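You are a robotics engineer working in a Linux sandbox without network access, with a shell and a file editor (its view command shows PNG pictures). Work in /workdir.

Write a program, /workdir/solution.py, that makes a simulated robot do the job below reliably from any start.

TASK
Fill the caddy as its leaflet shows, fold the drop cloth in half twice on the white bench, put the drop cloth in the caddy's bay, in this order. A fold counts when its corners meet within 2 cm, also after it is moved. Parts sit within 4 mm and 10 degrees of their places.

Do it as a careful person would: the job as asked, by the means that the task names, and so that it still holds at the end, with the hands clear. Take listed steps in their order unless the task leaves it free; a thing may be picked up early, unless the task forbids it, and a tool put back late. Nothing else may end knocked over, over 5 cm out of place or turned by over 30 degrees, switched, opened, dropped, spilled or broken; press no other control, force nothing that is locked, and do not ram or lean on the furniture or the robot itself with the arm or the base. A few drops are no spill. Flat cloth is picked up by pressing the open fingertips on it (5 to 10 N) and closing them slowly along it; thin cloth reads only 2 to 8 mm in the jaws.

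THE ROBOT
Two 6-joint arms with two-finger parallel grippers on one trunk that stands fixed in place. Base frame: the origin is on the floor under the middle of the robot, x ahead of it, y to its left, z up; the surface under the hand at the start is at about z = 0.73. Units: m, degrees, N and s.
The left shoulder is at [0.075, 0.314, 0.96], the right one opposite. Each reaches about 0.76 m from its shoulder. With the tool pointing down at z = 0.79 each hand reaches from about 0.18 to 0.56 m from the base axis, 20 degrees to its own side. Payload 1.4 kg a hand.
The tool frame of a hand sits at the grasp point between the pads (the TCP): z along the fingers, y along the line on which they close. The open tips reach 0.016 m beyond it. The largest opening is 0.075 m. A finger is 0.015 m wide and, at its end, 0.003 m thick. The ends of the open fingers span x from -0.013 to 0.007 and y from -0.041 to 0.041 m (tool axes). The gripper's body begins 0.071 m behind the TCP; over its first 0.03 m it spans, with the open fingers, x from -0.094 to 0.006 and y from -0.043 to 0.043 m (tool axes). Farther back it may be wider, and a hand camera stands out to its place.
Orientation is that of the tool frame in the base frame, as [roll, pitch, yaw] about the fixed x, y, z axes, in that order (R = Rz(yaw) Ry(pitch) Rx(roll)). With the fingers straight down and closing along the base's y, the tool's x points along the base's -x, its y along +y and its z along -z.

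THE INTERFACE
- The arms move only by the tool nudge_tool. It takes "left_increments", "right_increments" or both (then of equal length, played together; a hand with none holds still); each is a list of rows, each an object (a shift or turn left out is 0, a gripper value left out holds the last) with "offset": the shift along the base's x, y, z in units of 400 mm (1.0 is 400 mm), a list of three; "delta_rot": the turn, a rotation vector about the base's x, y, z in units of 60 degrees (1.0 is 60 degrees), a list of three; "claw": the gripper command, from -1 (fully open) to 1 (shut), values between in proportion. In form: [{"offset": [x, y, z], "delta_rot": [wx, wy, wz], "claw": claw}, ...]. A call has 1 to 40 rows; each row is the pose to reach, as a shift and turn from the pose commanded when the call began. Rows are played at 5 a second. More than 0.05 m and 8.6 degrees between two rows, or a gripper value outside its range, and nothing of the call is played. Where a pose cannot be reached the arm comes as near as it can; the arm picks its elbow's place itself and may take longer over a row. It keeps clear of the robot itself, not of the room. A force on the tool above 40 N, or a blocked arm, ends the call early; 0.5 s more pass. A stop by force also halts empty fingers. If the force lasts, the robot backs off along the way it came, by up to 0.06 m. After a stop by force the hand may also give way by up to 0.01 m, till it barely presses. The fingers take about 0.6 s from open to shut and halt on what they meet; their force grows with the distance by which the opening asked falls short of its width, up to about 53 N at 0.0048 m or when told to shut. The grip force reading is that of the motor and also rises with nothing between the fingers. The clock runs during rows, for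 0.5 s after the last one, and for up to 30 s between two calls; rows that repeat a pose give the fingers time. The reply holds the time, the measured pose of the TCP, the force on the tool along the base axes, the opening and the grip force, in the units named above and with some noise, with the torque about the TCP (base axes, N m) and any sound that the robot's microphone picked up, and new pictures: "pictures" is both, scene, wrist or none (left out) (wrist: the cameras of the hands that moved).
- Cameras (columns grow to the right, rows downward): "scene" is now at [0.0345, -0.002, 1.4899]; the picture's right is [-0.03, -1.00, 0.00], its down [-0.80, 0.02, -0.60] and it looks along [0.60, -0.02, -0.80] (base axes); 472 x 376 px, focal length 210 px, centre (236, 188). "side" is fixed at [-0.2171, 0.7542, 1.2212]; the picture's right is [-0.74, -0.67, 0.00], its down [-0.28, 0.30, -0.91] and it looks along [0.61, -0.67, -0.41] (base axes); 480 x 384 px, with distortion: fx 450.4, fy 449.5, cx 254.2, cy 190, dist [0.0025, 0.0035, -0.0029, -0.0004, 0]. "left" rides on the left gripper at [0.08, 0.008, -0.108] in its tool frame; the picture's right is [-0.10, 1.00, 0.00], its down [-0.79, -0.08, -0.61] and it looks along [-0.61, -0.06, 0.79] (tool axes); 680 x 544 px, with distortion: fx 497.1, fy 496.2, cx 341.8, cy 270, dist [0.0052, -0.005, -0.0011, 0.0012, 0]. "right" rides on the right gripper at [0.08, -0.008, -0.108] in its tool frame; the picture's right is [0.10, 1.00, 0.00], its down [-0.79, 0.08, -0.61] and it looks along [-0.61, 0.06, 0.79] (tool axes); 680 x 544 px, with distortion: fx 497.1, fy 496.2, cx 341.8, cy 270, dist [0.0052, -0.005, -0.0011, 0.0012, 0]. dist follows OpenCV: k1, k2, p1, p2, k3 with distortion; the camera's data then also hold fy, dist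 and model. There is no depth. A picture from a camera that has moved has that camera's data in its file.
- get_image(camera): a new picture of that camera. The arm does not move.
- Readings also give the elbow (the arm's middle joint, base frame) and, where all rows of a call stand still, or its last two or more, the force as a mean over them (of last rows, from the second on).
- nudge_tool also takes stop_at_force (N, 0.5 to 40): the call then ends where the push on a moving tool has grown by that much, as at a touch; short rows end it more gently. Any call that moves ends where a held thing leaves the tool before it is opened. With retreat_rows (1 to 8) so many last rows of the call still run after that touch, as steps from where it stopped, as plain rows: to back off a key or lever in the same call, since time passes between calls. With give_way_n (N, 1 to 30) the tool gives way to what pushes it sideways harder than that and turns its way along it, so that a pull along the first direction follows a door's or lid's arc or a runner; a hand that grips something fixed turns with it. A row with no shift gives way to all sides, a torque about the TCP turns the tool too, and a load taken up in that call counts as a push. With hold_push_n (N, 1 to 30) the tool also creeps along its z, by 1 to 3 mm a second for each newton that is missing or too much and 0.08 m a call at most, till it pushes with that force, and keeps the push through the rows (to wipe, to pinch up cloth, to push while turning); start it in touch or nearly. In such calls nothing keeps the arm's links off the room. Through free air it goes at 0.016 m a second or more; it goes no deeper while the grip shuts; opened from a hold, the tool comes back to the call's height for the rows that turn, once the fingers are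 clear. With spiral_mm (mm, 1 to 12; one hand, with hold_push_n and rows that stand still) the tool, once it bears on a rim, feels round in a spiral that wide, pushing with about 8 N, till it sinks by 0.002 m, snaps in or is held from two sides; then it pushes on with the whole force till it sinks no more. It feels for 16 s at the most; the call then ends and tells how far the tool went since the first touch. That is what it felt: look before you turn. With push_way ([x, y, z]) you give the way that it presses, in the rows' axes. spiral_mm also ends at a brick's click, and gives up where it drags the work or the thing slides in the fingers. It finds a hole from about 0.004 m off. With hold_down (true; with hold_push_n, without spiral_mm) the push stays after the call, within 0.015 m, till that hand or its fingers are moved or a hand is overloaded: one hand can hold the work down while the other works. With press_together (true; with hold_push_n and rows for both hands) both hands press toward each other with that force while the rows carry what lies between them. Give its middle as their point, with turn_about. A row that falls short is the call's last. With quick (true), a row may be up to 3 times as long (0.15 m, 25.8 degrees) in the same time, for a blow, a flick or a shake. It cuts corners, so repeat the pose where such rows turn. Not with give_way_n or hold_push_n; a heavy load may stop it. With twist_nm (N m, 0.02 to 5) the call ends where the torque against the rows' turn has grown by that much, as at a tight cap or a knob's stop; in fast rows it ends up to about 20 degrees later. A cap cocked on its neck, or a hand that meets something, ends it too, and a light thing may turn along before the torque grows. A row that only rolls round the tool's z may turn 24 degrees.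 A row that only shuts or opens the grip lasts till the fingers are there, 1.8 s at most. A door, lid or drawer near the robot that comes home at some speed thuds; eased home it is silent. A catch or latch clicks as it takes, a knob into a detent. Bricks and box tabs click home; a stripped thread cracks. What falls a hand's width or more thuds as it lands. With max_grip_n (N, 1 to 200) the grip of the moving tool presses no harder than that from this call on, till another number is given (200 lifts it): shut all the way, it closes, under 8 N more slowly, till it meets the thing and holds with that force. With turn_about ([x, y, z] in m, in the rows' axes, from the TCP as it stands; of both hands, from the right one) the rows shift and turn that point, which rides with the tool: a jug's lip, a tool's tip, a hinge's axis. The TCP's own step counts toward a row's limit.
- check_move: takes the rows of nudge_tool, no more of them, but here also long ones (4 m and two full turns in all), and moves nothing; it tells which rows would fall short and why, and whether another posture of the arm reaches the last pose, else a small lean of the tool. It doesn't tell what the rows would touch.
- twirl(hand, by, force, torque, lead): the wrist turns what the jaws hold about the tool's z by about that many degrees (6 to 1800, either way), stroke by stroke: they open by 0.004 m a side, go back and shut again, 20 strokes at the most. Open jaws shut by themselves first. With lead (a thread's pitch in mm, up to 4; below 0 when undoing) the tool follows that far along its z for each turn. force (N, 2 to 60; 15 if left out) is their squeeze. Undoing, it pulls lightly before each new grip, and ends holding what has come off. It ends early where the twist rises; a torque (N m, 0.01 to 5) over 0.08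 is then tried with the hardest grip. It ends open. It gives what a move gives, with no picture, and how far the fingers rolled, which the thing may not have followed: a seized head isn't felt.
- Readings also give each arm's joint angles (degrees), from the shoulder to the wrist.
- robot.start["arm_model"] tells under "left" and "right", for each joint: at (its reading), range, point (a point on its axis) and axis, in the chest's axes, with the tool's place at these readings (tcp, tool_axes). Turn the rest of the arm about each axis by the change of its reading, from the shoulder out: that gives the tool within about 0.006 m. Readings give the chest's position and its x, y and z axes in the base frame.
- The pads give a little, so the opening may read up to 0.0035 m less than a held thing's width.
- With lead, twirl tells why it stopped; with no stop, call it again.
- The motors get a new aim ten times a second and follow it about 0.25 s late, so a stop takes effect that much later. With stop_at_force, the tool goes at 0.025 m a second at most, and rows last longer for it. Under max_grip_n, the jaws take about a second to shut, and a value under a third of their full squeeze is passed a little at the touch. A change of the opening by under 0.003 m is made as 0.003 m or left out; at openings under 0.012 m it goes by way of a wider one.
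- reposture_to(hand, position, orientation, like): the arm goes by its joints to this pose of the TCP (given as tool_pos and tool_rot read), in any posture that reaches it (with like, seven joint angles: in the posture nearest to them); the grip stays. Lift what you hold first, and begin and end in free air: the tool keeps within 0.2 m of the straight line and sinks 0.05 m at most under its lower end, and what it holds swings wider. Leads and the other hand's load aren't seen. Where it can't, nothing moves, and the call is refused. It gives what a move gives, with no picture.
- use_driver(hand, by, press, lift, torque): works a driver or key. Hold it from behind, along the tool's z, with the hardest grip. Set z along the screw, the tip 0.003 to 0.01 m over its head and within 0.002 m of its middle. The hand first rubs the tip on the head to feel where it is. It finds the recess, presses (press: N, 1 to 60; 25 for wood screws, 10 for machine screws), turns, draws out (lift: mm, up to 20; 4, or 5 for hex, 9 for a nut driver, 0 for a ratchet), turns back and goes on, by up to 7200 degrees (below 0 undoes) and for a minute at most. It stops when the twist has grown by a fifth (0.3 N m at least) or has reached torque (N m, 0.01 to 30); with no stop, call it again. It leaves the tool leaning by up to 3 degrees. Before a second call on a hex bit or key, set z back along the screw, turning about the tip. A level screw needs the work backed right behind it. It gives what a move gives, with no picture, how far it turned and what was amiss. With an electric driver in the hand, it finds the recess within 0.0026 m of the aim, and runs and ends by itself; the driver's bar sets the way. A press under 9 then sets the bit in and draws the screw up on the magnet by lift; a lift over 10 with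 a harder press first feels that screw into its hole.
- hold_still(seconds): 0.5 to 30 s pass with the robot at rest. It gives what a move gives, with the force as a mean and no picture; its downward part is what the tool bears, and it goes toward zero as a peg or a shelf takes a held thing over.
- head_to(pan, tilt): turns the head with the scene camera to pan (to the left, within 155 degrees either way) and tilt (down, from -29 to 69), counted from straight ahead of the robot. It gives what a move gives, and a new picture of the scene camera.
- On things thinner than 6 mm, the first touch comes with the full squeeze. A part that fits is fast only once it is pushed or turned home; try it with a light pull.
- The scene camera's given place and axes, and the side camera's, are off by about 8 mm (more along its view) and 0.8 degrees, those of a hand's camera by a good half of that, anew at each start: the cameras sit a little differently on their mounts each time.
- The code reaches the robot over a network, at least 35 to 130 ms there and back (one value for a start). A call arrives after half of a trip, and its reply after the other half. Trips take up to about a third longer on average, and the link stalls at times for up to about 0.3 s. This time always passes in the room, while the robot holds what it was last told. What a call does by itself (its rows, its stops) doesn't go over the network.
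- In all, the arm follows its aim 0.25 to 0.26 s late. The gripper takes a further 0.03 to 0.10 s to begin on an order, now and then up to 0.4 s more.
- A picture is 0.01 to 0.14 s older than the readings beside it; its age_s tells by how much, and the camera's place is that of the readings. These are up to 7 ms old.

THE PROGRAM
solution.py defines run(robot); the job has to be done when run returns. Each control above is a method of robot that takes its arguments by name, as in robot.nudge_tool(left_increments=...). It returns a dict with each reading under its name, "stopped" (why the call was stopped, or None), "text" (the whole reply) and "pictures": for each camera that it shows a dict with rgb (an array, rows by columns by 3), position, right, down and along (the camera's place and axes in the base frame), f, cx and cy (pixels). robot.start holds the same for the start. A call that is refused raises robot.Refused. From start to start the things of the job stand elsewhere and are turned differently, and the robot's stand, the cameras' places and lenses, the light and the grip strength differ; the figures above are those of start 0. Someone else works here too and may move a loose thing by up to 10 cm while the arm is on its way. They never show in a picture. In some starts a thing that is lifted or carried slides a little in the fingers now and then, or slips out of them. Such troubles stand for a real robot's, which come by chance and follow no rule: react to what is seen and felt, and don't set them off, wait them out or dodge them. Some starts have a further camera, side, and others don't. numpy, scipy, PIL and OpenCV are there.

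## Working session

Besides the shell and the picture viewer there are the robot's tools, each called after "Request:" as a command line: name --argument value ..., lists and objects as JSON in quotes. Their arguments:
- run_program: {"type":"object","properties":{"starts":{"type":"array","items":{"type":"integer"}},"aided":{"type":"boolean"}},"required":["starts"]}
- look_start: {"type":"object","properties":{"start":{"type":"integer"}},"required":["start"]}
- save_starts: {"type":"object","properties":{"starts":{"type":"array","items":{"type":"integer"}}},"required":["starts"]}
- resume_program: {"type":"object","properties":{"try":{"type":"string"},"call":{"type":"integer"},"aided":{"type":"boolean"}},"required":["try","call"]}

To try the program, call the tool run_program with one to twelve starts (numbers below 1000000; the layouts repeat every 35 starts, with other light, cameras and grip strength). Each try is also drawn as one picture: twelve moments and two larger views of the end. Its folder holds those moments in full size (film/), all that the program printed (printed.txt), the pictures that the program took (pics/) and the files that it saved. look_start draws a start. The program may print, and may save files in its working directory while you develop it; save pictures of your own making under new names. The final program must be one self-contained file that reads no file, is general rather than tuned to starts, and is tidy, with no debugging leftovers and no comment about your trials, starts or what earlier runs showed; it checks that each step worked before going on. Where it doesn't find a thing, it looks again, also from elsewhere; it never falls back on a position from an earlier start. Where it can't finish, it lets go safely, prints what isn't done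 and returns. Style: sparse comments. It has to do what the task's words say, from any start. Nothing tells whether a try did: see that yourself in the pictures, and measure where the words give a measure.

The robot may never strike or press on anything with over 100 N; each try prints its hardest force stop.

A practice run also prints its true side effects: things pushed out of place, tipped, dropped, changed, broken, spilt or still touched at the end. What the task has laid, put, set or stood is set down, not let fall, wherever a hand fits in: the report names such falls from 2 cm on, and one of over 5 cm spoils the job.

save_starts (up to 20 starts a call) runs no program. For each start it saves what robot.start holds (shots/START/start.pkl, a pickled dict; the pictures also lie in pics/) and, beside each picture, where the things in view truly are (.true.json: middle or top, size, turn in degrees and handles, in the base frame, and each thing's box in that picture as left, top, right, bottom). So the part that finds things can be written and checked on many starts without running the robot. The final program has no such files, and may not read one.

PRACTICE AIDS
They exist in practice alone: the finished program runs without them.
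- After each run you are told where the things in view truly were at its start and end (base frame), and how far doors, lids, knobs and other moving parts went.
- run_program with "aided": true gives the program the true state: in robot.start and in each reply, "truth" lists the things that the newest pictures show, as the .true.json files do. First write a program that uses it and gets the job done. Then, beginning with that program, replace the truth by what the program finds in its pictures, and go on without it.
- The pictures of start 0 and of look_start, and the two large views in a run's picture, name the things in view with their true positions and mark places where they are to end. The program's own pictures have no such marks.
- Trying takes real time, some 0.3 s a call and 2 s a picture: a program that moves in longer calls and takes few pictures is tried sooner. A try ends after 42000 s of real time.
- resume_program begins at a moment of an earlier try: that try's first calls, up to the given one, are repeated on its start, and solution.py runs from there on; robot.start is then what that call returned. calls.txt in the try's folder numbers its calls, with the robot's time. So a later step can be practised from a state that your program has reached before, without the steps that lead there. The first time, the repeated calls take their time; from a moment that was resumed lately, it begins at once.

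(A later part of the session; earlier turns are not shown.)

```bash
cd /workdir
cat src/a_base.py src/b_arm.py src/c_view.py
```

```text
"""Fill the paint caddy, fold the drop cloth twice and lay it in the caddy's bay."""
from copy import copy
from functools import cache, reduce
from typing import NamedTuple

import cv2
import numpy as np
from numpy import cos, pi, radians, sin
from numpy.linalg import norm
from scipy import ndimage
from scipy.optimize import least_squares
from scipy.spatial.transform import Rotation

BENCH = 0.73
EAST, NORTH, UP = np.eye(3)
OPEN = 0.075


class Trouble(Exception):
    """A step could not be done."""


class Dropped(Trouble):
    """What the hand held is gone."""


# ---------------------------------------------------------------- geometry

def turn(vector):
    return Rotation.from_rotvec(vector).as_matrix()


def turn_of(matrix):
    return Rotation.from_matrix(matrix).as_rotvec()


def about(axis, angle):
    angle = np.asarray(angle)[..., None, None]
    cross = np.cross(np.eye(3), axis)
    return np.eye(3) + sin(angle) * cross + (1 - cos(angle)) * (cross @ cross)


def unit(v):
    return v / np.maximum(norm(v, axis=-1, keepdims=True), 1e-12)


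def level(angle):
    """Horizontal unit vectors."""
    return np.stack([cos(angle), sin(angle), np.zeros_like(angle)], -1)


def bearing(v):
    return np.arctan2(v[..., 1], v[..., 0])


def wrap(angle):
    return (angle + pi) % (2 * pi) - pi


def at_height(point, z):
    return np.array([point[0], point[1], z])


def frame_along(axis, side):
    x = unit(np.cross(side, axis))
    return np.c_[x, np.cross(axis, x), axis]


def hand_frame(heading, pitch):
    """Fingers down, then leaning forward by pitch towards heading."""
    return about(UP, heading) @ about(NORTH, pi - pitch)


# -------------------------------------------------------------- kinematics

SHOULDER, UPPER_ARM, FOREARM, WRIST = np.array([[0.02, 0, 0.96], [0, 0, 0.264], [0.245, 0, 0.06], [0.074, 0, 0]])
TOOL_OFFSET = np.array([0.044, 0, 0.1663])
TOOL_AT_ZERO = about(NORTH, pi / 2)
JOINT_LOW = radians([-140, -88, -72, -88, -88, -118])
JOINT_HIGH = radians([140, 118, 85, 88, 88, 118])


def forward(base, q):
    """TCP, tool axes, and a point and an axis for each joint; for one or many postures."""
    q = np.moveaxis(q, -1, 0)
    swing = about(UP, q[0])
    upper, fore, wrist = (swing @ about(NORTH, angle) for angle in np.cumsum(q[1:4], 0))
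    R = wrist @ about(UP, q[4]) @ about(EAST, q[5]) @ TOOL_AT_ZERO
    zero = np.zeros_like(R[..., 0])
    points = base + np.cumsum([zero, swing @ SHOULDER, upper @ UPPER_ARM, fore @ FOREARM, wrist @ WRIST, zero], 0)
    axes = np.array([swing[..., 2], swing[..., 1], swing[..., 1], swing[..., 1], wrist[..., 2], R[..., 2]])
    return points[5] + R @ TOOL_OFFSET, R, points, axes


def inverse(base, p, R):
    """Joint angles for one or many tool poses; the elbow bends past its limit where the arm is too short."""
    centre = p - R @ TOOL_OFFSET - base
    swing = bearing(centre)
    M = about(UP, -swing) @ R @ TOOL_AT_ZERO.T
    dip = np.arctan2(-M[..., 2, 0], M[..., 0, 0])
    r = np.hypot(centre[..., 0], centre[..., 1]) - SHOULDER[0] - WRIST[0] * cos(dip)
    z = centre[..., 2] - SHOULDER[2] + WRIST[0] * sin(dip)
    upper, fore = norm(UPPER_ARM), norm(FOREARM)
    stretch = (r * r + z * z - upper ** 2 - fore ** 2) / (2 * upper * fore)
    bend = np.arccos(np.clip(stretch, -1, 1)) - np.sqrt(np.maximum(stretch - 1, 0))
    lift = np.arctan2(r, z) - np.arctan2(fore * sin(bend), upper + fore * cos(bend))
    elbow = bend - np.arctan2(FOREARM[0], FOREARM[2])
    return np.stack([swing, lift, elbow, dip - lift - elbow, np.arcsin(np.clip(M[..., 1, 0], -1, 1)),
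                     np.arctan2(-M[..., 1, 2], M[..., 1, 1])], -1)


def margins(q):
    return np.minimum(q - JOINT_LOW, JOINT_HIGH - q)


class Arm:
    """One arm: its calibration, and commands that lead each joint by its friction lag."""

    def __init__(self, name, start):
        self.name = name
        self.side = 1 if name == 'left' else -1
        self.base = np.array([0.06, 0.3 * self.side, 0])
        self.offsets, self.shift = np.zeros(6), np.zeros(3)
        self.read(start)
        self.aim = self.q.copy()
        self.opening = OPEN
        self.lag = np.stack([np.zeros(6), radians([0.25, 1.1, 0.8, 0.6, 0.7, 0.7])], 1)
        self.lag_cov = np.tile(np.diag(radians([0.3, 0.25]) ** 2), (6, 1, 1))
        camera = start['pictures'][name]
        p, R = forward(self.base, self.q)[:2]
        self.eye = R.T @ (camera['position'] - p), R.T @ camera_axes(camera)

    def read(self, reply):
        R = Rotation.from_euler('xyz', reply[self.name + '_tool_rot'], degrees=True).as_matrix()
        self.q = inverse(self.base, np.array(reply[self.name + '_tool_pos']), R)
        self.width = reply[self.name + '_width']
        self.force = np.array(reply[self.name + '_contact_force'])

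    def pose(self, q=None):
        p, R = forward(self.base, (self.q if q is None else q) + self.offsets)[:2]
        return p + self.shift, R

    def joints(self, p, R):
        return inverse(self.base, p - self.shift, R) - self.offsets

    def slack(self, p, R):
        """How far the joints stay from their limits, in radians; negative out of reach."""
        return margins(self.joints(p, R)).min(-1)

    def raised(self, p, R, z):
        """The pose lifted to at least that height, and drawn in as far as the reach demands."""
        if z <= p[2]:
            return p, R
        points = at_height(p, z) - np.outer(np.arange(0, 0.15, 0.005), level(bearing(p - self.base)))
        return points[np.argmax(self.slack(points, R) > 0.03)], R

    def line(self, poses, start=None):
        """Joint path along straight lines through the poses."""
        q = self.q if start is None else start
        path, (p0, R0) = [q[None]], self.pose(q)
        for p, R in poses:
            w = turn_of(R @ R0.T)
            t = np.linspace(0, 1, 2 + int(max(norm(p - p0) / 0.01, norm(w) / 0.04)))[1:, None]
            path.append(self.joints(p0 + t * (p - p0), turn(t * w) @ R0))
            p0, R0 = p, R
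        return self.checked(np.vstack(path))

    def arc(self, pose, start=None):
        """Joint path that turns all joints evenly."""
        q, goal = self.q if start is None else start, self.joints(*pose)
        return self.checked(np.linspace(q, goal, 2 + int(np.abs(goal - q).max() / 0.03)))

    def checked(self, path):
        if margins(path[1:]).min() < -0.07:
            raise Trouble(f'the {self.name} hand cannot reach')
        return path

    def effort(self, path):
        """Progress along a joint path, in rows at full speed."""
        p, R = forward(self.base, path)[:2]
        shifts, turns = norm(np.diff(p, axis=0), axis=1), norm(turn_of(R[1:] @ R[:-1].mT), axis=1)
        return np.r_[0, np.cumsum(np.maximum(shifts / 0.04, turns / 0.125) + 1e-6)]

    def lead(self, path):
        """Commands that drag the joints along the path."""
        middle, half = self.lag.T
        aims, aim, q = [], self.aim, self.q
        for goal in path:
            moving = np.abs(goal - q) > 0.08 * half + radians(0.02)
            aim = np.where(moving, goal + middle + half * np.sign(goal - q), aim)
            q = np.where(moving, goal, q)
            aims.append(np.clip(aim, JOINT_LOW, JOINT_HIGH))
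        return aims

    def learn(self, before, aims):
        """Update each joint's dead band from the lag that is left after a free move."""
        middle, half = self.lag.T
        q, way = before, np.zeros(6)
        for aim in aims:
            dragged = np.clip(q, aim - middle - half, aim - middle + half)
            way = np.where(np.abs(dragged - q) > 1e-4, np.sign(dragged - q), way)
            q = dragged
        for j in np.flatnonzero(way):
            h = np.array([1, way[j]])
            travel = min(np.abs(self.q - before).max(), 0.5)
            cov = self.lag_cov[j] + np.diag(radians([0.3, 0.15]) ** 2) * (travel + 0.02)
            gain = cov @ h / (h @ cov @ h + radians(0.15) ** 2)
            self.lag[j] += gain * (self.aim[j] - self.q[j] - h @ self.lag[j])
            self.lag_cov[j] = cov - np.outer(gain, h @ cov)
        self.lag[:, 1] = np.clip(self.lag[:, 1], radians(0.1), radians(2))
        self.lag[:, 0] = np.clip(self.lag[:, 0], *(self.aim - self.q + np.outer([-1.2, 1.2], self.lag[:, 1])))

    def forget_aim(self):
        """The robot has reset its command to about where the arm is."""
        self.aim = self.q.copy()
        self.lag[:, 0] = 0
        self.lag_cov[:] = np.diag(radians([0.6, 0.1]) ** 2)


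def camera_axes(picture):
    u, _, vt = np.linalg.svd(np.c_[picture['right'], picture['down'], picture['along']])
    return u @ vt


class Body:
    """Plays joint paths on the robot."""

    def __init__(self, robot):
        self.robot = robot
        self.left, self.right = self.arms = Arm('left', robot.start), Arm('right', robot.start)
        self.reply = robot.start

    def call(self, control, **arguments):
        self.reply = getattr(self.robot, control)(**arguments)
        for arm in self.arms:
            arm.read(self.reply)
        return self.reply

    def send(self, aims, openings=None, **options):
        """One call through the commanded joint angles; steps that are too long are split."""
        poses = {arm: [forward(arm.base, q)[:2] for q in [arm.aim, *aims[arm]]] for arm in aims}
        count = len(next(iter(aims.values())))
        widths = {arm: np.r_[arm.opening, np.broadcast_to((openings or {}).get(arm, arm.opening), count)] for arm in aims}
        rows = {arm: [] for arm in aims}
        for i in range(count):
            steps = {arm: (way[i + 1][0] - way[i][0], turn_of(way[i + 1][1] @ way[i][1].T)) for arm, way in poses.items()}
            parts = 1 + int(max(max(norm(d) / 0.049, norm(w) / 0.147) for d, w in steps.values()))
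            for arm, (d, w) in steps.items():
                p, R = poses[arm][i]
                rows[arm] += [(p + t * d, turn(t * w) @ R, widths[arm][i + 1]) for t in np.arange(1, parts + 1) / parts]
        origin = {arm: poses[arm][0] for arm in aims}
        total = len(next(iter(rows.values())))
        for first in range(0, total, 40):
            arguments = dict(options)
            if first + 40 < total:
                arguments.pop('pictures', None)
            for arm in aims:
                p0, R0 = origin[arm]
                arguments[arm.name + '_increments'] = [
                    {'offset': ((p - p0) / 0.4).tolist(), 'delta_rot': (turn_of(R @ R0.T) * 3 / pi).tolist(),
                     'claw': float(np.clip(1 - 2 * width / OPEN, -1, 1))} for p, R, width in rows[arm][first:first + 40]]
                origin[arm] = rows[arm][first:first + 40][-1][:2]
            reply = self.call('nudge_tool', **arguments)
            short = [arm for arm in aims if reply['stopped'] or f'{arm.name} hand out of reach' in reply['text']]
            for arm in aims:
                arm.aim, arm.opening = aims[arm][-1], widths[arm][-1]
            for arm in short:
                arm.forget_aim()
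            if short:
                return False
        return True

    def move(self, paths, speed=1.0, openings=None, free=True, rest=0, **options):
        """Run joint paths together, easing in and out. False if the robot stopped short."""
        efforts = {arm: arm.effort(path) for arm, path in paths.items()}
        length = max(effort[-1] for effort in efforts.values()) / speed
        pace = [1.0]
        while sum(pace) < length:
            i = np.arange(len(pace) + 1)
            pace = np.minimum(1, np.minimum(0.5 * (i + 1), 0.25 * 2.0 ** i[::-1]))
        t = np.r_[np.cumsum(pace) / sum(pace), np.ones(rest)]
        before = {arm: arm.q for arm in paths}
        aims = {arm: arm.lead(np.stack([np.interp(t * efforts[arm][-1], efforts[arm], joint) for joint in path.T], 1))
                for arm, path in paths.items()}
        done = self.send(aims, openings, **options)
        if done and free:
            for arm in paths:
                arm.learn(before[arm], aims[arm])
        return done

    def reach(self, goals, within=0.002, tries=3, speed=0.5, **options):
        """Straight to the goal poses, then correct what is left."""
        for _ in range(tries):
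            if not self.move({arm: arm.line([pose]) for arm, pose in goals.items()}, speed, **options):
                return False
            goals = {arm: (p, R) for arm, (p, R) in goals.items()
                     if norm(arm.pose()[0] - p) > within or norm(turn_of(arm.pose()[1] @ R.T)) > 10 * within}
            if not goals:
                break
        return True

    def grip(self, openings, rows=1, **options):
        """Change the openings evenly over some rows while the arms stand still."""
        ramps = {arm: np.linspace(min(arm.opening, arm.width) if width < arm.width else arm.width, width, rows + 1)[1:]
                 for arm, width in openings.items()}
        return self.send({arm: [arm.aim] * rows for arm in openings}, ramps, **options)


# ------------------------------------------------------------------ vision

# Outline of a finger in the hand camera's view: x, y beyond the pad's face, z (tool axes).
FINGER = np.array([[6.6, 23.6, -52], [6.6, 7.55, -13.6], [6.5, 2.7, 14.3], [5.9, 0, 13.7],
                   [-4.4, 0, 13.7], [-17, 0, -0.4], [-56.6, 2.7, -43.9]]) / 1000


def finger_outlines(width):
    return [(FINGER + [0, width / 2, 0]) * [1, side, 1] for side in (1, -1)]


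class Edges:
    """Contour samples: points, tangents, and the colour step from left to right of each (zero for any step)."""

    def __init__(self, points, tangents, step):
        self.points = np.reshape(points, (-1, 3))
        self.tangents = np.broadcast_to(tangents, self.points.shape)
        self.steps = np.broadcast_to(np.asarray(step, float), self.points.shape)

    @staticmethod
    def join(parts):
        return Edges(*(np.vstack([getattr(e, name) for e in parts]) for name in ('points', 'tangents', 'steps')))

    @staticmethod
    def line(a, b, count, step):
        a, b = np.array(a, float), np.array(b, float)
        return Edges(a + np.outer((np.arange(count) + 1) / (count + 1), b - a), unit(b - a), step)

    @staticmethod
    def circle(centre, radius, count, step):
        a = np.arange(count) * 2 * pi / count
        return Edges(centre + radius * level(a), level(a + pi / 2), step)

    def moved(self, p, R):
        return Edges(self.points @ R.T + p, self.tangents @ R.T, self.steps)

    def __getitem__(self, index):
        return Edges(self.points[index], self.tangents[index], self.steps[index])


class View:
    """An undistorted picture with the pose of its camera."""

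    def __init__(self, picture, arm=None, q=None):
        self.focal = np.array([picture['f'], picture.get('fy', picture['f'])])
        self.centre = np.array([picture['cx'], picture['cy']], float)
        lens = np.vstack([np.c_[np.diag(self.focal), self.centre], [0, 0, 1]])
        rgb = cv2.undistort(np.asarray(picture['rgb']), lens, np.array(picture.get('dist', np.zeros(5)), float))
        self.image = cv2.GaussianBlur(rgb.astype(np.float32), (0, 0), 0.7)
        self.hidden = np.ones(rgb.shape[:2], np.uint8)
        self.hidden[4:-4, 4:-4] = 0
        self.p, self.R = np.array(picture['position'], float), camera_axes(picture)
        self.arm, self.blurs = arm, {}
        if arm:
            self.q, self.width, self.play = arm.q if q is None else q, arm.width, np.zeros(6)
            self.place()

    def tool(self):
        return self.arm.pose(self.q + self.play)

    def place(self):
        p, R = self.tool()
        self.p, self.R = p + R @ self.arm.eye[0], R @ self.arm.eye[1]

    def hide_gripper(self):
        p, R = self.tool()
        self.hidden[430:] = 1
        for outline in finger_outlines(self.width):
            uv = self.project(np.vstack([outline, outline[0] - [0.04, 0, 0]]) @ R.T + p)
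            polygon = [uv.round().astype(np.int32)]
            cv2.fillPoly(self.hidden, polygon, 1)
            cv2.polylines(self.hidden, polygon, True, 1, 7)
        return self

    def without(self, parts):
        """The same view with these parts masked."""
        view = copy(self)
        view.hidden = self.hidden.copy()
        for part in parts:
            ring = (part.radius + 0.001) * level(np.arange(16) * pi / 8) @ frame_along(part.axis, unit(part.axis + NORTH + 0.3)).T
            points = np.vstack([ring + part.along(s) for s in (part.sunk, part.length)])
            if ((points - self.p) @ self.R[:, 2]).min() > 0.02:
                cv2.fillConvexPoly(view.hidden, cv2.convexHull(self.project(points).round().astype(np.int32)), 1)
        return view

    def project(self, points):
        c = (points - self.p) @ self.R
        return c[..., :2] / np.maximum(c[..., 2:], 1e-3) * self.focal + self.centre

    def ray(self, uv):
        xy = (np.asarray(uv) - self.centre) / self.focal
        return np.concatenate([xy, np.ones_like(xy[..., :1])], -1) @ self.R.T

    def on_plane(self, uv, z):
        ray = self.ray(uv)
        return self.p + ray * (z - self.p[2]) / np.minimum(ray[..., 2:], -1e-3)

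    def sample(self, uv, image=None):
        """Picture values at pixel positions, and whether these can be seen."""
        at = np.clip(uv, -9, 9999).astype(np.float32).reshape(-1, uv.shape[-2], 2)
        values = cv2.remap(self.image if image is None else image, at, None, cv2.INTER_LINEAR)
        seen = cv2.remap(self.hidden, at, None, cv2.INTER_NEAREST, borderValue=1) == 0
        return values.reshape(uv.shape[:-1] + values.shape[2:]), seen.reshape(uv.shape[:-1])

    def normals(self, edges):
        uv = self.project(edges.points)
        along = unit(self.project(edges.points + 1e-4 * edges.tangents) - uv)
        return uv, along[:, ::-1] * [-1, 1]

    def match(self, edges, reach):
        """The strongest fitting colour step near each sample: pixel, normal, found, visible."""
        uv, normal = self.normals(edges)
        s = np.arange(-reach - 1.5, reach + 1.6, 0.5)
        colours, seen = self.sample(uv[:, None] + normal[:, None] * s[:, None])
        change = (colours[:, 4:] - colours[:, :-4]) * (seen[:, 4:] & seen[:, :-4])[..., None]
        size = norm(edges.steps, axis=1)[:, None]
        slope = np.where(size > 0, np.einsum('nsc,nc->ns', change, unit(edges.steps)), norm(change, axis=2))
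        s, size = s[2:-2], np.where(size > 0, size, 50)
        peaks = (slope[:, 1:-1] >= slope[:, :-2]) & (slope[:, 1:-1] > slope[:, 2:])
        merit = np.minimum(slope, 0.3 * size) * (1 - 0.5 * (s / s[-1]) ** 2) + 0.05 * slope
        k = 1 + (merit[:, 1:-1] * peaks).argmax(1)
        i = np.arange(len(k))
        a, b, c = slope[i, k - 1], slope[i, k], slope[i, k + 1]
        offset = s[k] + 0.25 * np.clip((a - c) / np.minimum(a - 2 * b + c, -1e-6), -2, 2)
        visible = seen[:, seen.shape[1] // 2]
        found = visible & peaks[i, k - 1] & (b > np.maximum(0.1 * size[:, 0], 2.5)) & seen[i, k] & seen[i, k + 4]
        return uv + normal * offset[:, None], normal, found, visible

    def misfit(self, points, pixels, normal):
        """Distances from matched edges in pixels, and their gradients by the points."""
        c = (points - self.p) @ self.R
        scaled = normal * self.focal / c[:, 2:]
        gradient = np.c_[scaled, -(scaled * c[:, :2]).sum(1) / c[:, 2]] @ self.R.T
        return ((self.project(points) - pixels) * normal).sum(1), gradient

    def contrast(self, uv, normal, steps, gap):
        """How well each colour step shows between two points gap pixels to either side; 0 where hidden."""
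        if gap not in self.blurs:
            self.blurs[gap] = cv2.GaussianBlur(self.image, (0, 0), gap / 2)
        (a, left), (b, right) = (self.sample(uv + side * gap * normal, self.blurs[gap]) for side in (-1, 1))
        weights = (steps / (0.5 * (steps ** 2).sum(-1, keepdims=True))).astype(np.float32)
        return np.clip(np.einsum('...c,...c', b - a, weights), -0.5, 1) * (left & right)

    def support(self, edges, shifts, gap):
        """How many samples of the contour show when it is shifted in space."""
        return self.contrast(self.project(edges.points + shifts[:, None]), self.normals(edges)[1], edges.steps, gap).sum(1)


def grid(reach, step):
    """Level offsets on a square grid."""
    x = np.arange(-int(reach / step), int(reach / step) + 1) * step
    return np.stack([*np.meshgrid(x, x), np.zeros((len(x), len(x)))], -1).reshape(-1, 3)


def twist_jacobian(points, gradient, centre):
    """Derivatives by a turn about centre and by a shift of the points."""
    return np.c_[np.cross(points - centre, gradient), gradient]


def robust_step(residual, jacobian, scale, state, spread):
    """One Gauss-Newton step with Cauchy weights and a Gaussian prior round zero."""
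    weight = 1 / (1 + (residual / scale) ** 2) / (2 * scale) ** 2
    normal = jacobian.T @ (jacobian * weight[:, None]) + np.diag(1 / spread ** 2)
    return -np.linalg.solve(normal, jacobian.T @ (weight * residual) + state / spread ** 2)


def fit_camera(view, edges, reaches, turn_spread, shift_spread):
    """Move the camera till the edges fit. Gives the numbers of fitting and of visible samples."""
    state, spread = np.zeros(6), np.repeat([turn_spread, shift_spread], 3)
    for reach in reaches:
        pixels, normal, found, visible = view.match(edges, reach)
        for _ in range(3):
            residual, gradient = view.misfit(edges.points[found], pixels[found], normal[found])
            step = robust_step(residual, -twist_jacobian(edges.points[found], gradient, view.p), reach / 4, state, spread)
            state += step
            view.R, view.p = turn(step[:3]) @ view.R, view.p + step[3:]
    return (np.abs(residual) < 1).sum(), visible.sum()


def calibrate_eye(arm, pictures):
    """Find the hand camera's mount from the outline of the open fingers."""
    view = View(pictures[0])
    view.image = np.sort([View(picture).image for picture in pictures], 0)[-2]
    view.hidden[436:] = 1
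    view.p, view.R = arm.eye
    parts = []
    for side, outline in zip((1, -1), finger_outlines(arm.width)):
        parts += [Edges.line(a, b, count, [50 * side] * 3) for a, b, count in zip(outline, outline[1:], (14, 8, 3, 4, 8, 12))]
    fitting, visible = fit_camera(view, Edges.join(parts), (30, 20, 12, 8, 5, 3, 2, 2), 0.007, 0.005)
    if fitting > 0.6 * visible:
        arm.eye = view.p, view.R
    return fitting > 0.6 * visible
```

```bash
cd /workdir && cat src/d_marks.py src/e_world.py src/f_hands.py
```

```text
# --------------------------------------------------- caddy, board and cloth

PAINTS = {'red': (170, 40, 35), 'yellow': (215, 170, 40), 'green': (45, 115, 55),
          'blue': (45, 65, 135), 'white': (225, 220, 200), 'black': (45, 42, 38)}
WHITE, WOOD, BROWN, SHADE, CREAM, STRIPE = np.array(
    [(195, 190, 175), (205, 170, 100), (135, 97, 55), (70, 52, 28), (225, 210, 165), (85, 115, 145)], float)


def box_outline(eye, low, high, step, spacing=0.012):
    """Level edges of the outline of a box, as seen from eye."""
    corners = np.array([[low[0], low[1]], [high[0], low[1]], [high[0], high[1]], [low[0], high[1]]])
    parts = []
    for a, b in zip(corners, np.roll(corners, -1, 0)):
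        z = low[2] if (eye[:2] - a) @ [b[1] - a[1], a[0] - b[0]] > 0 else high[2]
        parts.append(Edges.line([*a, z], [*b, z], int(norm(b - a) / spacing), step))
    return parts


class Landmark:
    """Something of known shape that lies flat on the bench at x, y and yaw."""

    def __init__(self, place):
        self.place = np.array(place, float)
        self.prior = self.place.copy()

    @property
    def frame(self):
        return at_height(self.place, BENCH), about(UP, self.place[2])

    def world(self, local):
        p, R = self.frame
        return np.asarray(local) @ R.T + p

    def local(self, points):
        p, R = self.frame
        return (points - p) @ R

    def edges(self, view):
        return self.shape(self.local(view.p)).moved(*self.frame)


class Caddy(Landmark):
    TOP, RIM, FLOOR = 0.024, 0.036, 0.006
    HOLES = {colour: (-0.075 + 0.052 * (i % 3), -0.107 - 0.052 * (i // 3), 0.024) for i, colour in enumerate(PAINTS)}
    HOLES.update({i: (0.083, -0.095 - 0.038 * i, 0.024) for i in range(3)})

    def holes(self):
        return Edges.join([Edges.circle(hole, 0.01935, 48, WOOD - PAINTS[name]) if name in PAINTS else
                           Edges.circle(hole, 0.007, 24, WOOD - SHADE) for name, hole in self.HOLES.items()])

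    def shape(self, eye):
        parts = [Edges.circle(hole, 0.01935, 20, WOOD - PAINTS[name]) if name in PAINTS else
                 Edges.circle(hole, 0.007, 8, WOOD - SHADE) for name, hole in self.HOLES.items()]
        block = box_outline(eye, (-0.104, -0.188, 0), (0.104, -0.078, self.TOP), WHITE - 0.85 * WOOD)
        bay = box_outline(eye, (-0.105, -0.078, 0), (0.105, 0.188, self.RIM), WHITE - 0.85 * WOOD)
        return Edges.join(parts + block[:2] + block[3:] + bay[1:])


class Board(Landmark):
    TOP, BLOCKS = 0.012, (-0.052, 0, 0.052)

    def shape(self, eye):
        parts = box_outline(eye, (-0.075, -0.145, 0), (0.075, 0.145, self.TOP), WHITE - BROWN, 0.01)
        for x in self.BLOCKS:
            parts += box_outline(eye, (x - 0.015, 0.0905, 0.03), (x + 0.015, 0.1205, 0.03), (-30, -28, -20), 0.009)
        return Edges.join(parts)


class Sheet(Landmark):
    """The cloth while it lies open."""
    HALF = np.array([0.1995, 0.1472])

    def shape(self, eye):
        x, y = self.HALF
        far = eye[2] > 0.6
        parts = box_outline(eye, (-x, -y, 0.001), (x, y, 0.001), (-20, 0, 20), 0.03 if far else 0.015)
        stripes = [(0.0276, 0.048)] if far else [(0.0276, 0.034), (0.0416, 0.048)]
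        step = (60, 35, -10) if far else CREAM - STRIPE
        for outer, inner in stripes:
            for low, high in ((x - inner, x - outer), (outer - x, inner - x)):
                sides = box_outline(eye, (low, -y, 0.0015), (high, y, 0.0015), step, 0.01 if far else 0.024)
                ends = [Edges([(low + high) / 2, end * y, 0.0015], -end * EAST, step) for end in (-1, 1)]
                parts += sides + ends * 3
        return Edges.join(parts)


def sweep(mark, views, reach, step, yaws, gap):
    """For each yaw the best score and place on a grid round the landmark, best first."""
    shifts, places = grid(reach, step), []
    for yaw in yaws:
        trial = type(mark)(mark.place + [0, 0, yaw])
        score = sum(view.support(trial.edges(view), shifts, gap) for view in views)
        places.append((score.max(), type(mark)(trial.place + shifts[score.argmax()])))
    return sorted(places, key=lambda found: -found[0])


def find_landmark(guess, view, yaws):
    """Search the head camera's picture. Gives the landmark and the share of its outline that fits."""
    rough = sweep(guess, [view], 0.21, 0.01, yaws, 2.5)[:6]
    score, mark = max((sweep(mark, [view], 0.015, 0.003, radians(np.arange(-4, 5)), 1.5)[0] for _, mark in rough),
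                      key=lambda found: found[0])
    return mark, score / len(mark.edges(view).points)


def adjust(sightings, arms, landmarks, scale):
    """Fit the arms' calibrations and the landmarks' places to all matched edges together."""
    views = list({id(s[0]): s[0] for s in sightings}.values())
    blocks = [(arm, 'offsets', radians([3] * 6)) for arm in arms] + [(arm, 'shift', [0.012] * 3) for arm in arms]
    blocks += [(mark, 'place', [0.015, 0.015, 0.03]) for mark in landmarks]
    blocks += [(view, 'play', radians([0.15] * 6)) for view in views]
    spread = np.concatenate([block[2] for block in blocks])
    ends = np.cumsum([len(block[2]) for block in blocks])
    at = {(id(owner), name): slice(end - len(size), end) for (owner, name, size), end in zip(blocks, ends)}
    for _ in range(3):
        residuals, jacobians = [], []
        for view, mark, local, pixels, normal in sightings:
            points = mark.world(local)
            residual, gradient = view.misfit(points, pixels, normal)
            _, _, origins, axes = forward(view.arm.base, view.q + view.play + view.arm.offsets)
            by_joint = np.stack([-np.cross(points - view.arm.shift - o, gradient) @ a for o, a in zip(origins, axes)], 1)
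            J = np.zeros((len(points), len(spread)))
            J[:, at[id(view.arm), 'offsets']] = J[:, at[id(view), 'play']] = by_joint
            J[:, at[id(view.arm), 'shift']] = -gradient
            J[:, at[id(mark), 'place']] = twist_jacobian(points, gradient, mark.frame[0])[:, [3, 4, 2]]
            residuals.append(residual)
            jacobians.append(J)
        state = np.concatenate([getattr(owner, name) - (owner.prior if name == 'place' else 0) for owner, name, _ in blocks])
        step = robust_step(np.concatenate(residuals), np.vstack(jacobians), scale, state, spread)
        for owner, name, _ in blocks:
            setattr(owner, name, getattr(owner, name) + step[at[id(owner), name]])
        for view in views:
            view.place()


def lock_on(view, mark, reach):
    """Turn the camera to where the landmark is in its picture. Gives the number of fitting samples."""
    view.place()
    edges, p, R = mark.edges(view), view.p, view.R
    shifts, results = grid(reach, 5)[:, :2], []
    for roll in (0, -0.05, 0.05) if reach > 40 else (0,):
        view.p, view.R = p, R @ about(UP, roll)
        uv, normal = view.normals(edges)
        shift = shifts[view.contrast(uv + shifts[:, None], normal, edges.steps, 6).sum(1).argmax()] / view.focal
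        view.R = view.R @ turn([shift[1], -shift[0], 0])
        results.append((*fit_camera(view, edges, (12, 8, 5, 3, 2), 0.015, 0.006), view.p, view.R))
    fitting, visible, view.p, view.R = max(results, key=lambda result: result[0])
    return fitting if fitting > max(0.45 * visible, 30) else 0


def calibrate_arm(arm, views, mark):
    """Lock on from several seed pictures; keep the calibration that explains the most. Gives that number."""
    def restore(offsets, shift, place, plays):
        arm.offsets, arm.shift, mark.place = offsets, shift, place
        for view, view.play in zip(views, plays):
            view.place()

    def state():
        return arm.offsets, arm.shift, mark.place, [view.play for view in views]

    blank, results = state(), [(0, state())]
    strength = {view: lock_on(view, mark, 90) for view in views}
    order = sorted(views, key=lambda view: -strength[view])
    for seed in order[:4]:
        restore(*blank)
        sightings = []
        for view in [seed] + [view for view in order if view is not seed]:
            if lock_on(view, mark, 35 if sightings else 90):
                sightings += sight(view, [mark])
                adjust(sightings, [arm], [mark], 1.0)
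                restore(*state())
        for reach in (5, 3) if sightings else ():
            adjust([s for view in views for s in sight(view, [mark], reach)] or sightings, [arm], [mark], reach / 4)
        results.append((sum(len(s[2]) for view in views for s in sight(view, [mark], 1.5)), state()))
    count, best = max(results, key=lambda result: result[0])
    restore(*best)
    return count


def sight(view, marks, reach=2):
    sightings = []
    for mark in marks:
        edges = mark.edges(view)
        pixels, normal, found, _ = view.match(edges, reach)
        found &= norm(edges.points - view.p, axis=1) < 0.6
        if found.sum() > 10:
            sightings.append((view, mark, mark.local(edges.points[found]), pixels[found], normal[found]))
    return sightings


# ----------------------------------------------------------- room to move

DEPTH = 0.018


class Part:
    """A paint pot (named by its colour) or a brush (numbered), maybe sunk in a hole."""

    def __init__(self, name, foot, axis=UP, sunk=0):
        self.name, self.foot, self.axis = name, np.array(foot, float), np.array(axis, float)
        self.is_pot, self.sunk = name in PAINTS, sunk
        self.radius, self.length = (0.015, 0.044) if self.is_pot else (0.0075, 0.098)

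    def __str__(self):
        return f'the {self.name} pot' if self.is_pot else f'brush {self.name + 1}'

    @property
    def upright(self):
        return self.axis[2] > 0.8

    @property
    def middle(self):
        return self.along(self.length / 2)

    def along(self, distance):
        return self.foot + np.multiply.outer(distance, self.axis)

    def moved(self, p, R):
        return Part(self.name, R @ self.foot + p, R @ self.axis, self.sunk)

    def seen_from(self, p, R):
        return Part(self.name, (self.foot - p) @ R, self.axis @ R, self.sunk)

    def reversed(self):
        return Part(self.name, self.along(self.length), -self.axis)

    def distance(self, points):
        return cylinder_distance(points - self.middle, self.axis, self.radius, self.length)

    def spheres(self):
        centres = self.along(np.linspace(self.radius, self.length - self.radius, int(self.length / self.radius)))
        return np.c_[centres, np.full(len(centres), 1.1 * self.radius)]


def outside(*excesses):
    return np.sqrt(sum(np.maximum(e, 0) ** 2 for e in excesses)) + np.minimum(reduce(np.maximum, excesses), 0)


def box_distance(points, low, high):
    return outside(*(np.maximum(a - x, x - b) for x, a, b in zip(np.moveaxis(points, -1, 0), low, high)))


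def cylinder_distance(offsets, axis, radius, length):
    axial = offsets @ axis
    radial = np.sqrt(np.abs(np.einsum('...i,...i', offsets, offsets) - axial ** 2))
    return outside(radial - radius, np.abs(axial) - length / 2)


@cache
def hand_spheres(width):
    """The hand as spheres (x, y, z, radius) in the tool frame."""
    spheres = [(80, 0, -108, 24), (45, 0, -125, 14), (-44, 0, -120, 34), (-44, 0, -165, 42)]
    spheres += [(x, y, -86, 17) for x in (-79, -55, -31, -8) for y in (-42, -14, 14, 42)]
    for z, front, thick in ((15, -5, 3), (8, -10, 4.5), (0, -17, 5.5), (-8, -24, 7), (-17, -32, 9), (-28, -42, 14),
                            (-40, -53, 19), (-52, -66, 24), (-64, -82, 24)):
        pad = [(x, 0) for x in np.linspace(front, 6.5, 2 + int(-front / 11))]
        back = [(6.5, thick), (front / 2, 0.7 * thick), (front, 0.3 * thick)]
        spheres += [(x, side * (500 * width + y), z, 0.5) for x, y in pad + back for side in (1, -1)]
    return np.array(spheres) / 1000


def placed(spheres, p, R):
    return spheres[:, :3] @ R.mT + p[..., None, :]


class World:
    """What is known about the bench."""

    def __init__(self, caddy, board, sheet):
        self.arms = ()
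        self.caddy, self.board, self.sheet = caddy, board, sheet
        self.parts = {i: self.brush_at_home(i) for i in range(3)}
        self.done = set()

    def brush_at_home(self, i):
        return Part(i, self.board.world([0.052 * (i - 1), 0.105, Board.TOP]), sunk=DEPTH)

    def seat(self, name):
        """The part as it is to sit in the caddy."""
        return Part(name, self.caddy.world([*Caddy.HOLES[name][:2], Caddy.FLOOR]), sunk=DEPTH)

    def regions(self, points):
        """Which points lie over the bench, the cloth, the board and the caddy."""
        sheet, board, caddy = (mark.local(points)[..., :2] for mark in (self.sheet, self.board, self.caddy))
        bench = (np.abs(points[..., 0] - self.sheet.place[0]) < 0.25) & (np.abs(points[..., 1] + 0.1) < 0.7)
        return bench, *((np.abs(at) < half).all(-1) for at, half in ((sheet, Sheet.HALF), (board, (0.075, 0.145)), (caddy, (0.105, 0.188))))

    def floor(self, points):
        bench, sheet, board, caddy = self.regions(points)
        block = caddy & (self.caddy.local(points)[..., 1] < -0.078)
        return BENCH + np.select([block, caddy, board, sheet, bench], [Caddy.TOP, Caddy.FLOOR, Board.TOP, 0.001, 0], np.nan)

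    def albedo(self, points):
        """The colour of the ground as a multiple of the bench's."""
        bench, sheet, board, caddy = (region[..., None] for region in self.regions(points))
        bench = bench & (points[..., 1:2] < self.board.place[1] + 0.15)
        return np.select([caddy, board, sheet, bench], np.array(
            [(0.8, 0.69, 0.53), (0.77, 0.63, 0.44), (1.22, 1.19, 1.11), (1, 1, 1)]), np.nan)

    def distance(self, points, skip=()):
        """From points to the nearest thing other than the bench top; exact up to some centimetres."""
        def near(centre, radius):
            return box_distance(centre, low, high) < radius + 0.07

        flat = points.reshape(-1, 3).T.copy()
        low, high = flat.min(1, initial=9), flat.max(1, initial=-9)
        sheet = self.sheet.local(points)
        gaps = [np.maximum(0.82 * (Sheet.HALF[0] + 0.02 + 0.7 * sheet[..., 2] - sheet[..., 0]), np.abs(sheet[..., 1] + 0.03) - 0.27)]
        if near(self.caddy.frame[0], 0.215):
            at = self.caddy.local(points)
            gaps += [np.maximum(box_distance(at, (-0.105, -0.078, -1), (0.105, 0.188, Caddy.RIM)),
                                -box_distance(at, (-0.1, -0.073, Caddy.FLOOR), (0.1, 0.183, 1))),
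                     box_distance(at, (-0.105, -0.188, -1), (0.105, -0.078, Caddy.TOP))]
        if near(self.board.frame[0], 0.165):
            at = self.board.local(points)
            gaps += [box_distance(at, (-0.075, -0.145, -1), (0.075, 0.145, Board.TOP)),
                     box_distance(at, (-0.067, 0.09, -1), (0.067, 0.12, 0.03))]
        gaps += [part.distance(points) for name, part in self.parts.items() if name not in skip and near(part.middle, 0.03)]
        return reduce(np.minimum, gaps)

    def clearance(self, spheres, p, R, skip=()):
        points = placed(spheres, p, R)
        return (np.minimum(self.distance(points, skip), points[..., 2] - BENCH + 0.002) - spheres[:, 3]).min(-1)


def arm_spheres(base, q, width):
    """Centres and radii of spheres that cover an arm, for one or many postures."""
    p, R, (_, shoulder, elbow, knuckle, wrist, _), axes = forward(base, q)
    knob = elbow + 0.06 * unit(np.cross(knuckle - elbow, axes[2]))
    links = [(a + t * (b - a), r) for a, b, r in ((shoulder, elbow, 0.04), (knob, knuckle, 0.035)) for t in (0.2, 0.4, 0.6, 0.8)]
    links += [(elbow, 0.055), (knob, 0.048), (knuckle, 0.045), (wrist, 0.04), (wrist + 0.06 * axes[4], 0.038)]
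    hand = hand_spheres(width)
    hand = hand[(hand[:, 3] > 0.01) | (np.arange(len(hand)) % 7 == 0)]
    centres = np.concatenate([np.stack([centre for centre, _ in links], -2), placed(hand, p, R)], -2)
    return centres, np.r_[[r for _, r in links], hand[:, 3]]


def arms_gap(postures, width):
    """Room between the arms: the lesser of the true one and the one that the robot reckons with."""
    gaps = []
    for true in (0, 1):
        (a, ra), (b, rb) = (arm_spheres(arm.base + true * arm.shift, q + true * arm.offsets, width) for arm, q in postures.items())
        squares = (a * a).sum(-1)[..., None] + (b * b).sum(-1)[..., None, :] - 2 * a @ b.mT
        gaps.append((np.sqrt(np.abs(squares)) - ra[:, None] - rb).min((-1, -2)))
    return np.minimum(*gaps)


def trunk_clearance(arm, spheres, p, R):
    """Distance to the robot's own trunk: the lesser of the true one and the one that the robot reckons with."""
    points = np.array([placed(spheres, p, R) + 0.004 * EAST, placed(spheres, *forward(arm.base, arm.joints(p, R))[:2])])
    plate = box_distance(points, (-1, -0.405, 0.79), (0.167, 0.405, 0.86))
    shoulder = cylinder_distance(points - arm.base - 1.05 * UP, UP, 0.09, 0.4)
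    return (np.minimum(plate, shoulder) - spheres[:, 3]).min((0, -1))


class Worker(Body):
    """Moves about the bench and looks at it."""

    def __init__(self, robot):
        super().__init__(robot)
        self.world, self.sightings = None, []

    def picture(self, arm):
        """What the arm's camera shows now."""
        pictures = self.reply.get('pictures') or {}
        if arm.name not in pictures:
            pictures = self.robot.get_image(camera=arm.name)['pictures']
        return View(pictures[arm.name], arm).hide_gripper()

    def parking(self, arm):
        out = radians(72) * arm.side
        return at_height(arm.base + 0.33 * level(out), 0.98), hand_frame(out, 0.1)

    def route(self, arm, pose, load=None, start=None):
        """The lowest joint path to the pose that keeps clear of everything."""
        spheres = hand_spheres(max(arm.opening, arm.width))
        spheres = spheres if load is None else np.vstack([spheres, load.spheres()])
        skip = () if load is None else (load.name,)
        start = arm.q if start is None else start
        ends = arm.pose(start), pose
        best = -1, None
        for z in np.arange(min(ends[0][0][2], pose[0][2]), 1.02, 0.025):
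            over = [arm.raised(p, R, z) for p, R in ends]
            try:
                rise = arm.line(over[:1], start)
                across = arm.arc(over[1], rise[-1])
                path = np.vstack([rise, across, arm.line([pose], across[-1])])
            except Trouble:
                continue
            p, R = arm.pose(path)
            wanted = np.minimum(0.02, 0.25 * np.minimum(norm(p - p[0], axis=1), norm(p - p[-1], axis=1)))
            margin = np.minimum(self.world.clearance(spheres, p, R, skip) - wanted, trunk_clearance(arm, spheres, p, R))
            margin = margin.min() - min(0, margin[0], margin[-1])
            best = max(best, (margin, path), key=lambda option: option[0])
            if margin >= -0.001:
                break
        if best[0] < -0.015:
            raise Trouble(f'no free way for the {arm.name} hand')
        return best[1]

    def travel(self, goals, load=None, speed=1.0, **options):
        paths = {arm: self.route(arm, pose, load) for arm, pose in goals.items()}
        for idle in set(self.arms) - set(goals):
            if arms_gap({**paths, idle: idle.q}, OPEN).min() < 0.06:
                self.move({idle: self.route(idle, self.parking(idle))})
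        return self.move(paths, speed, **options)

    def park(self, *arms):
        away = {arm: self.parking(arm) for arm in arms if norm(arm.pose()[0] - self.parking(arm)[0]) > 0.05}
        if away:
            self.travel(away)

    def viewpoint(self, arm, target, distance, swing, pitch, lowest=0.9, row=130):
        """The usable pose nearest to one that shows target in that row, swing degrees off the arm's direction."""
        swings, pitches, distances = (a.ravel() for a in np.meshgrid(
            np.arange(-60, 61, 15), np.arange(-25, 46, 10), np.arange(-0.09, 0.16, 0.03)))
        R = hand_frame(bearing(target - arm.base) + radians(swing + swings), radians(pitches))
        ray = R @ arm.eye[1] @ unit(np.array([0, (row - 270) / 497, 1]))
        p = target - ray * (distance + distances)[:, None] - R @ arm.eye[0]
        cost = np.abs(swings) / 30 + np.abs(pitches - pitch) / 20 + np.abs(distances) / 0.05
        cost += 100 * ((arm.slack(p, R) < 0.08) | (p[:, 2] < lowest) | (trunk_clearance(arm, hand_spheres(OPEN), p, R) < 0.02))
        cost += 100 * (self.world.clearance(hand_spheres(OPEN), p, R) < 0.03) + 100 * (np.abs(bearing(p - arm.base)) > 1.6)
        best = cost.argmin()
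        return (p[best], R[best]) if cost[best] < 100 else None

    def overview(self):
        """Rough places of caddy, board and cloth from the head camera."""
        self.move({arm: arm.arc(self.parking(arm)) for arm in self.arms}, openings={arm: OPEN for arm in self.arms})
        for pan, tilt in ((0, 56), (-12, 50), (12, 62)):
            view = View(self.call('head_to', pan=pan, tilt=tilt)['pictures']['scene'])
            found = [find_landmark(Caddy([0.47, -0.35, 0]), view, radians(np.arange(0, 360, 6))),
                     find_landmark(Board([0.42, 0.28, 0]), view, radians(np.arange(-180, 0, 6))),
                     find_landmark(Sheet([0.45, 0.05, 0]), view, radians(np.arange(-24, 25, 4)))]
            if min(share for _, share in found) > 0.35:
                return World(*(mark for mark, _ in found))
        raise Trouble('caddy, board and cloth were not all found')

    def survey(self):
        """Calibrate both arms on the landmarks. Gives the pictures taken."""
        world = self.world
        holes, board, sheet = world.caddy.world([0, -0.12, 0.02]), world.board.frame[0], world.sheet
        wishes = {self.left: [(board + [-0.06, 0, 0], 0.42, 0, -15), (board + [-0.14, 0.02, 0], 0.36, 10, -25),
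                              (board + [0.03, 0.03, 0], 0.36, 50, -5), (board + [0.17, 0.02, 0], 0.36, 0, -15),
                              (board + [0.13, 0, 0], 0.32, -50, 5), (board + [0.1, -0.03, 0], 0.3, 30, 25),
                              (sheet.world([0.08, 0.05, 0]), 0.34, 0, 25), (sheet.world([-0.13, 0.12, 0]), 0.33, -30, 5)],
                  self.right: [(holes, 0.36, 0, -5), (holes, 0.26, -45, 5), (holes, 0.22, 0, 35), (holes, 0.24, 45, 15),
                               (sheet.world([-0.1, -0.08, 0]), 0.33, 20, 5), (sheet.world([0.1, -0.08, 0]), 0.32, -20, 25),
                               (holes, 0.2, 15, -15), (world.caddy.frame[0], 0.36, -15, 15)]}
        shots = {arm: [] for arm in self.arms}
        for pair in zip(*wishes.values()):
            goals = {arm: self.viewpoint(arm, *wish) or self.parking(arm) for arm, wish in zip(wishes, pair)}
            if goals[self.left][0][1] - goals[self.right][0][1] < 0.25:
                goals[self.right] = self.parking(self.right)
            self.move({arm: arm.arc(pose) for arm, pose in goals.items()}, rest=1, pictures='wrist')
            for arm in goals:
                shots[arm].append((self.reply['pictures'][arm.name], arm.q))
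        views, sheets = {}, {}
        for arm, mark in zip(self.arms, (world.board, world.caddy)):
            if not calibrate_eye(arm, [picture for picture, _ in shots[arm]]):
                raise Trouble(f'the {arm.name} camera does not show its fingers')
            views[arm] = [View(picture, arm, q).hide_gripper() for picture, q in shots[arm]]
            if calibrate_arm(arm, views[arm], mark) < 150:
                raise Trouble(f'the {arm.name} camera does not show its landmark')
            sheets[arm] = sweep(sheet, views[arm], 0.04, 0.004, radians(np.arange(-4, 5)), 4)[0][1]
        self.sightings = [s for arm, mark in zip(self.arms, (world.board, world.caddy))
                          for view in views[arm] for s in sight(view, [mark])]
        for arm in self.arms:
            self.sightings += [(view, sheet, *rest) for view in views[arm] for _, _, *rest in sight(view, [sheets[arm]], 5)]
        views, landmarks = sum(views.values(), []), [world.caddy, world.board, sheet]
        for scale in (20, 6, 2):
            adjust(self.sightings, self.arms, landmarks, scale)
        for reach in (5, 3, 2):
            self.sightings = [s for view in views for s in sight(view, landmarks, reach)]
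            adjust(self.sightings, self.arms, landmarks, reach / 4)
        world.parts = {i: world.brush_at_home(i) for i in range(3)}
        return views
```

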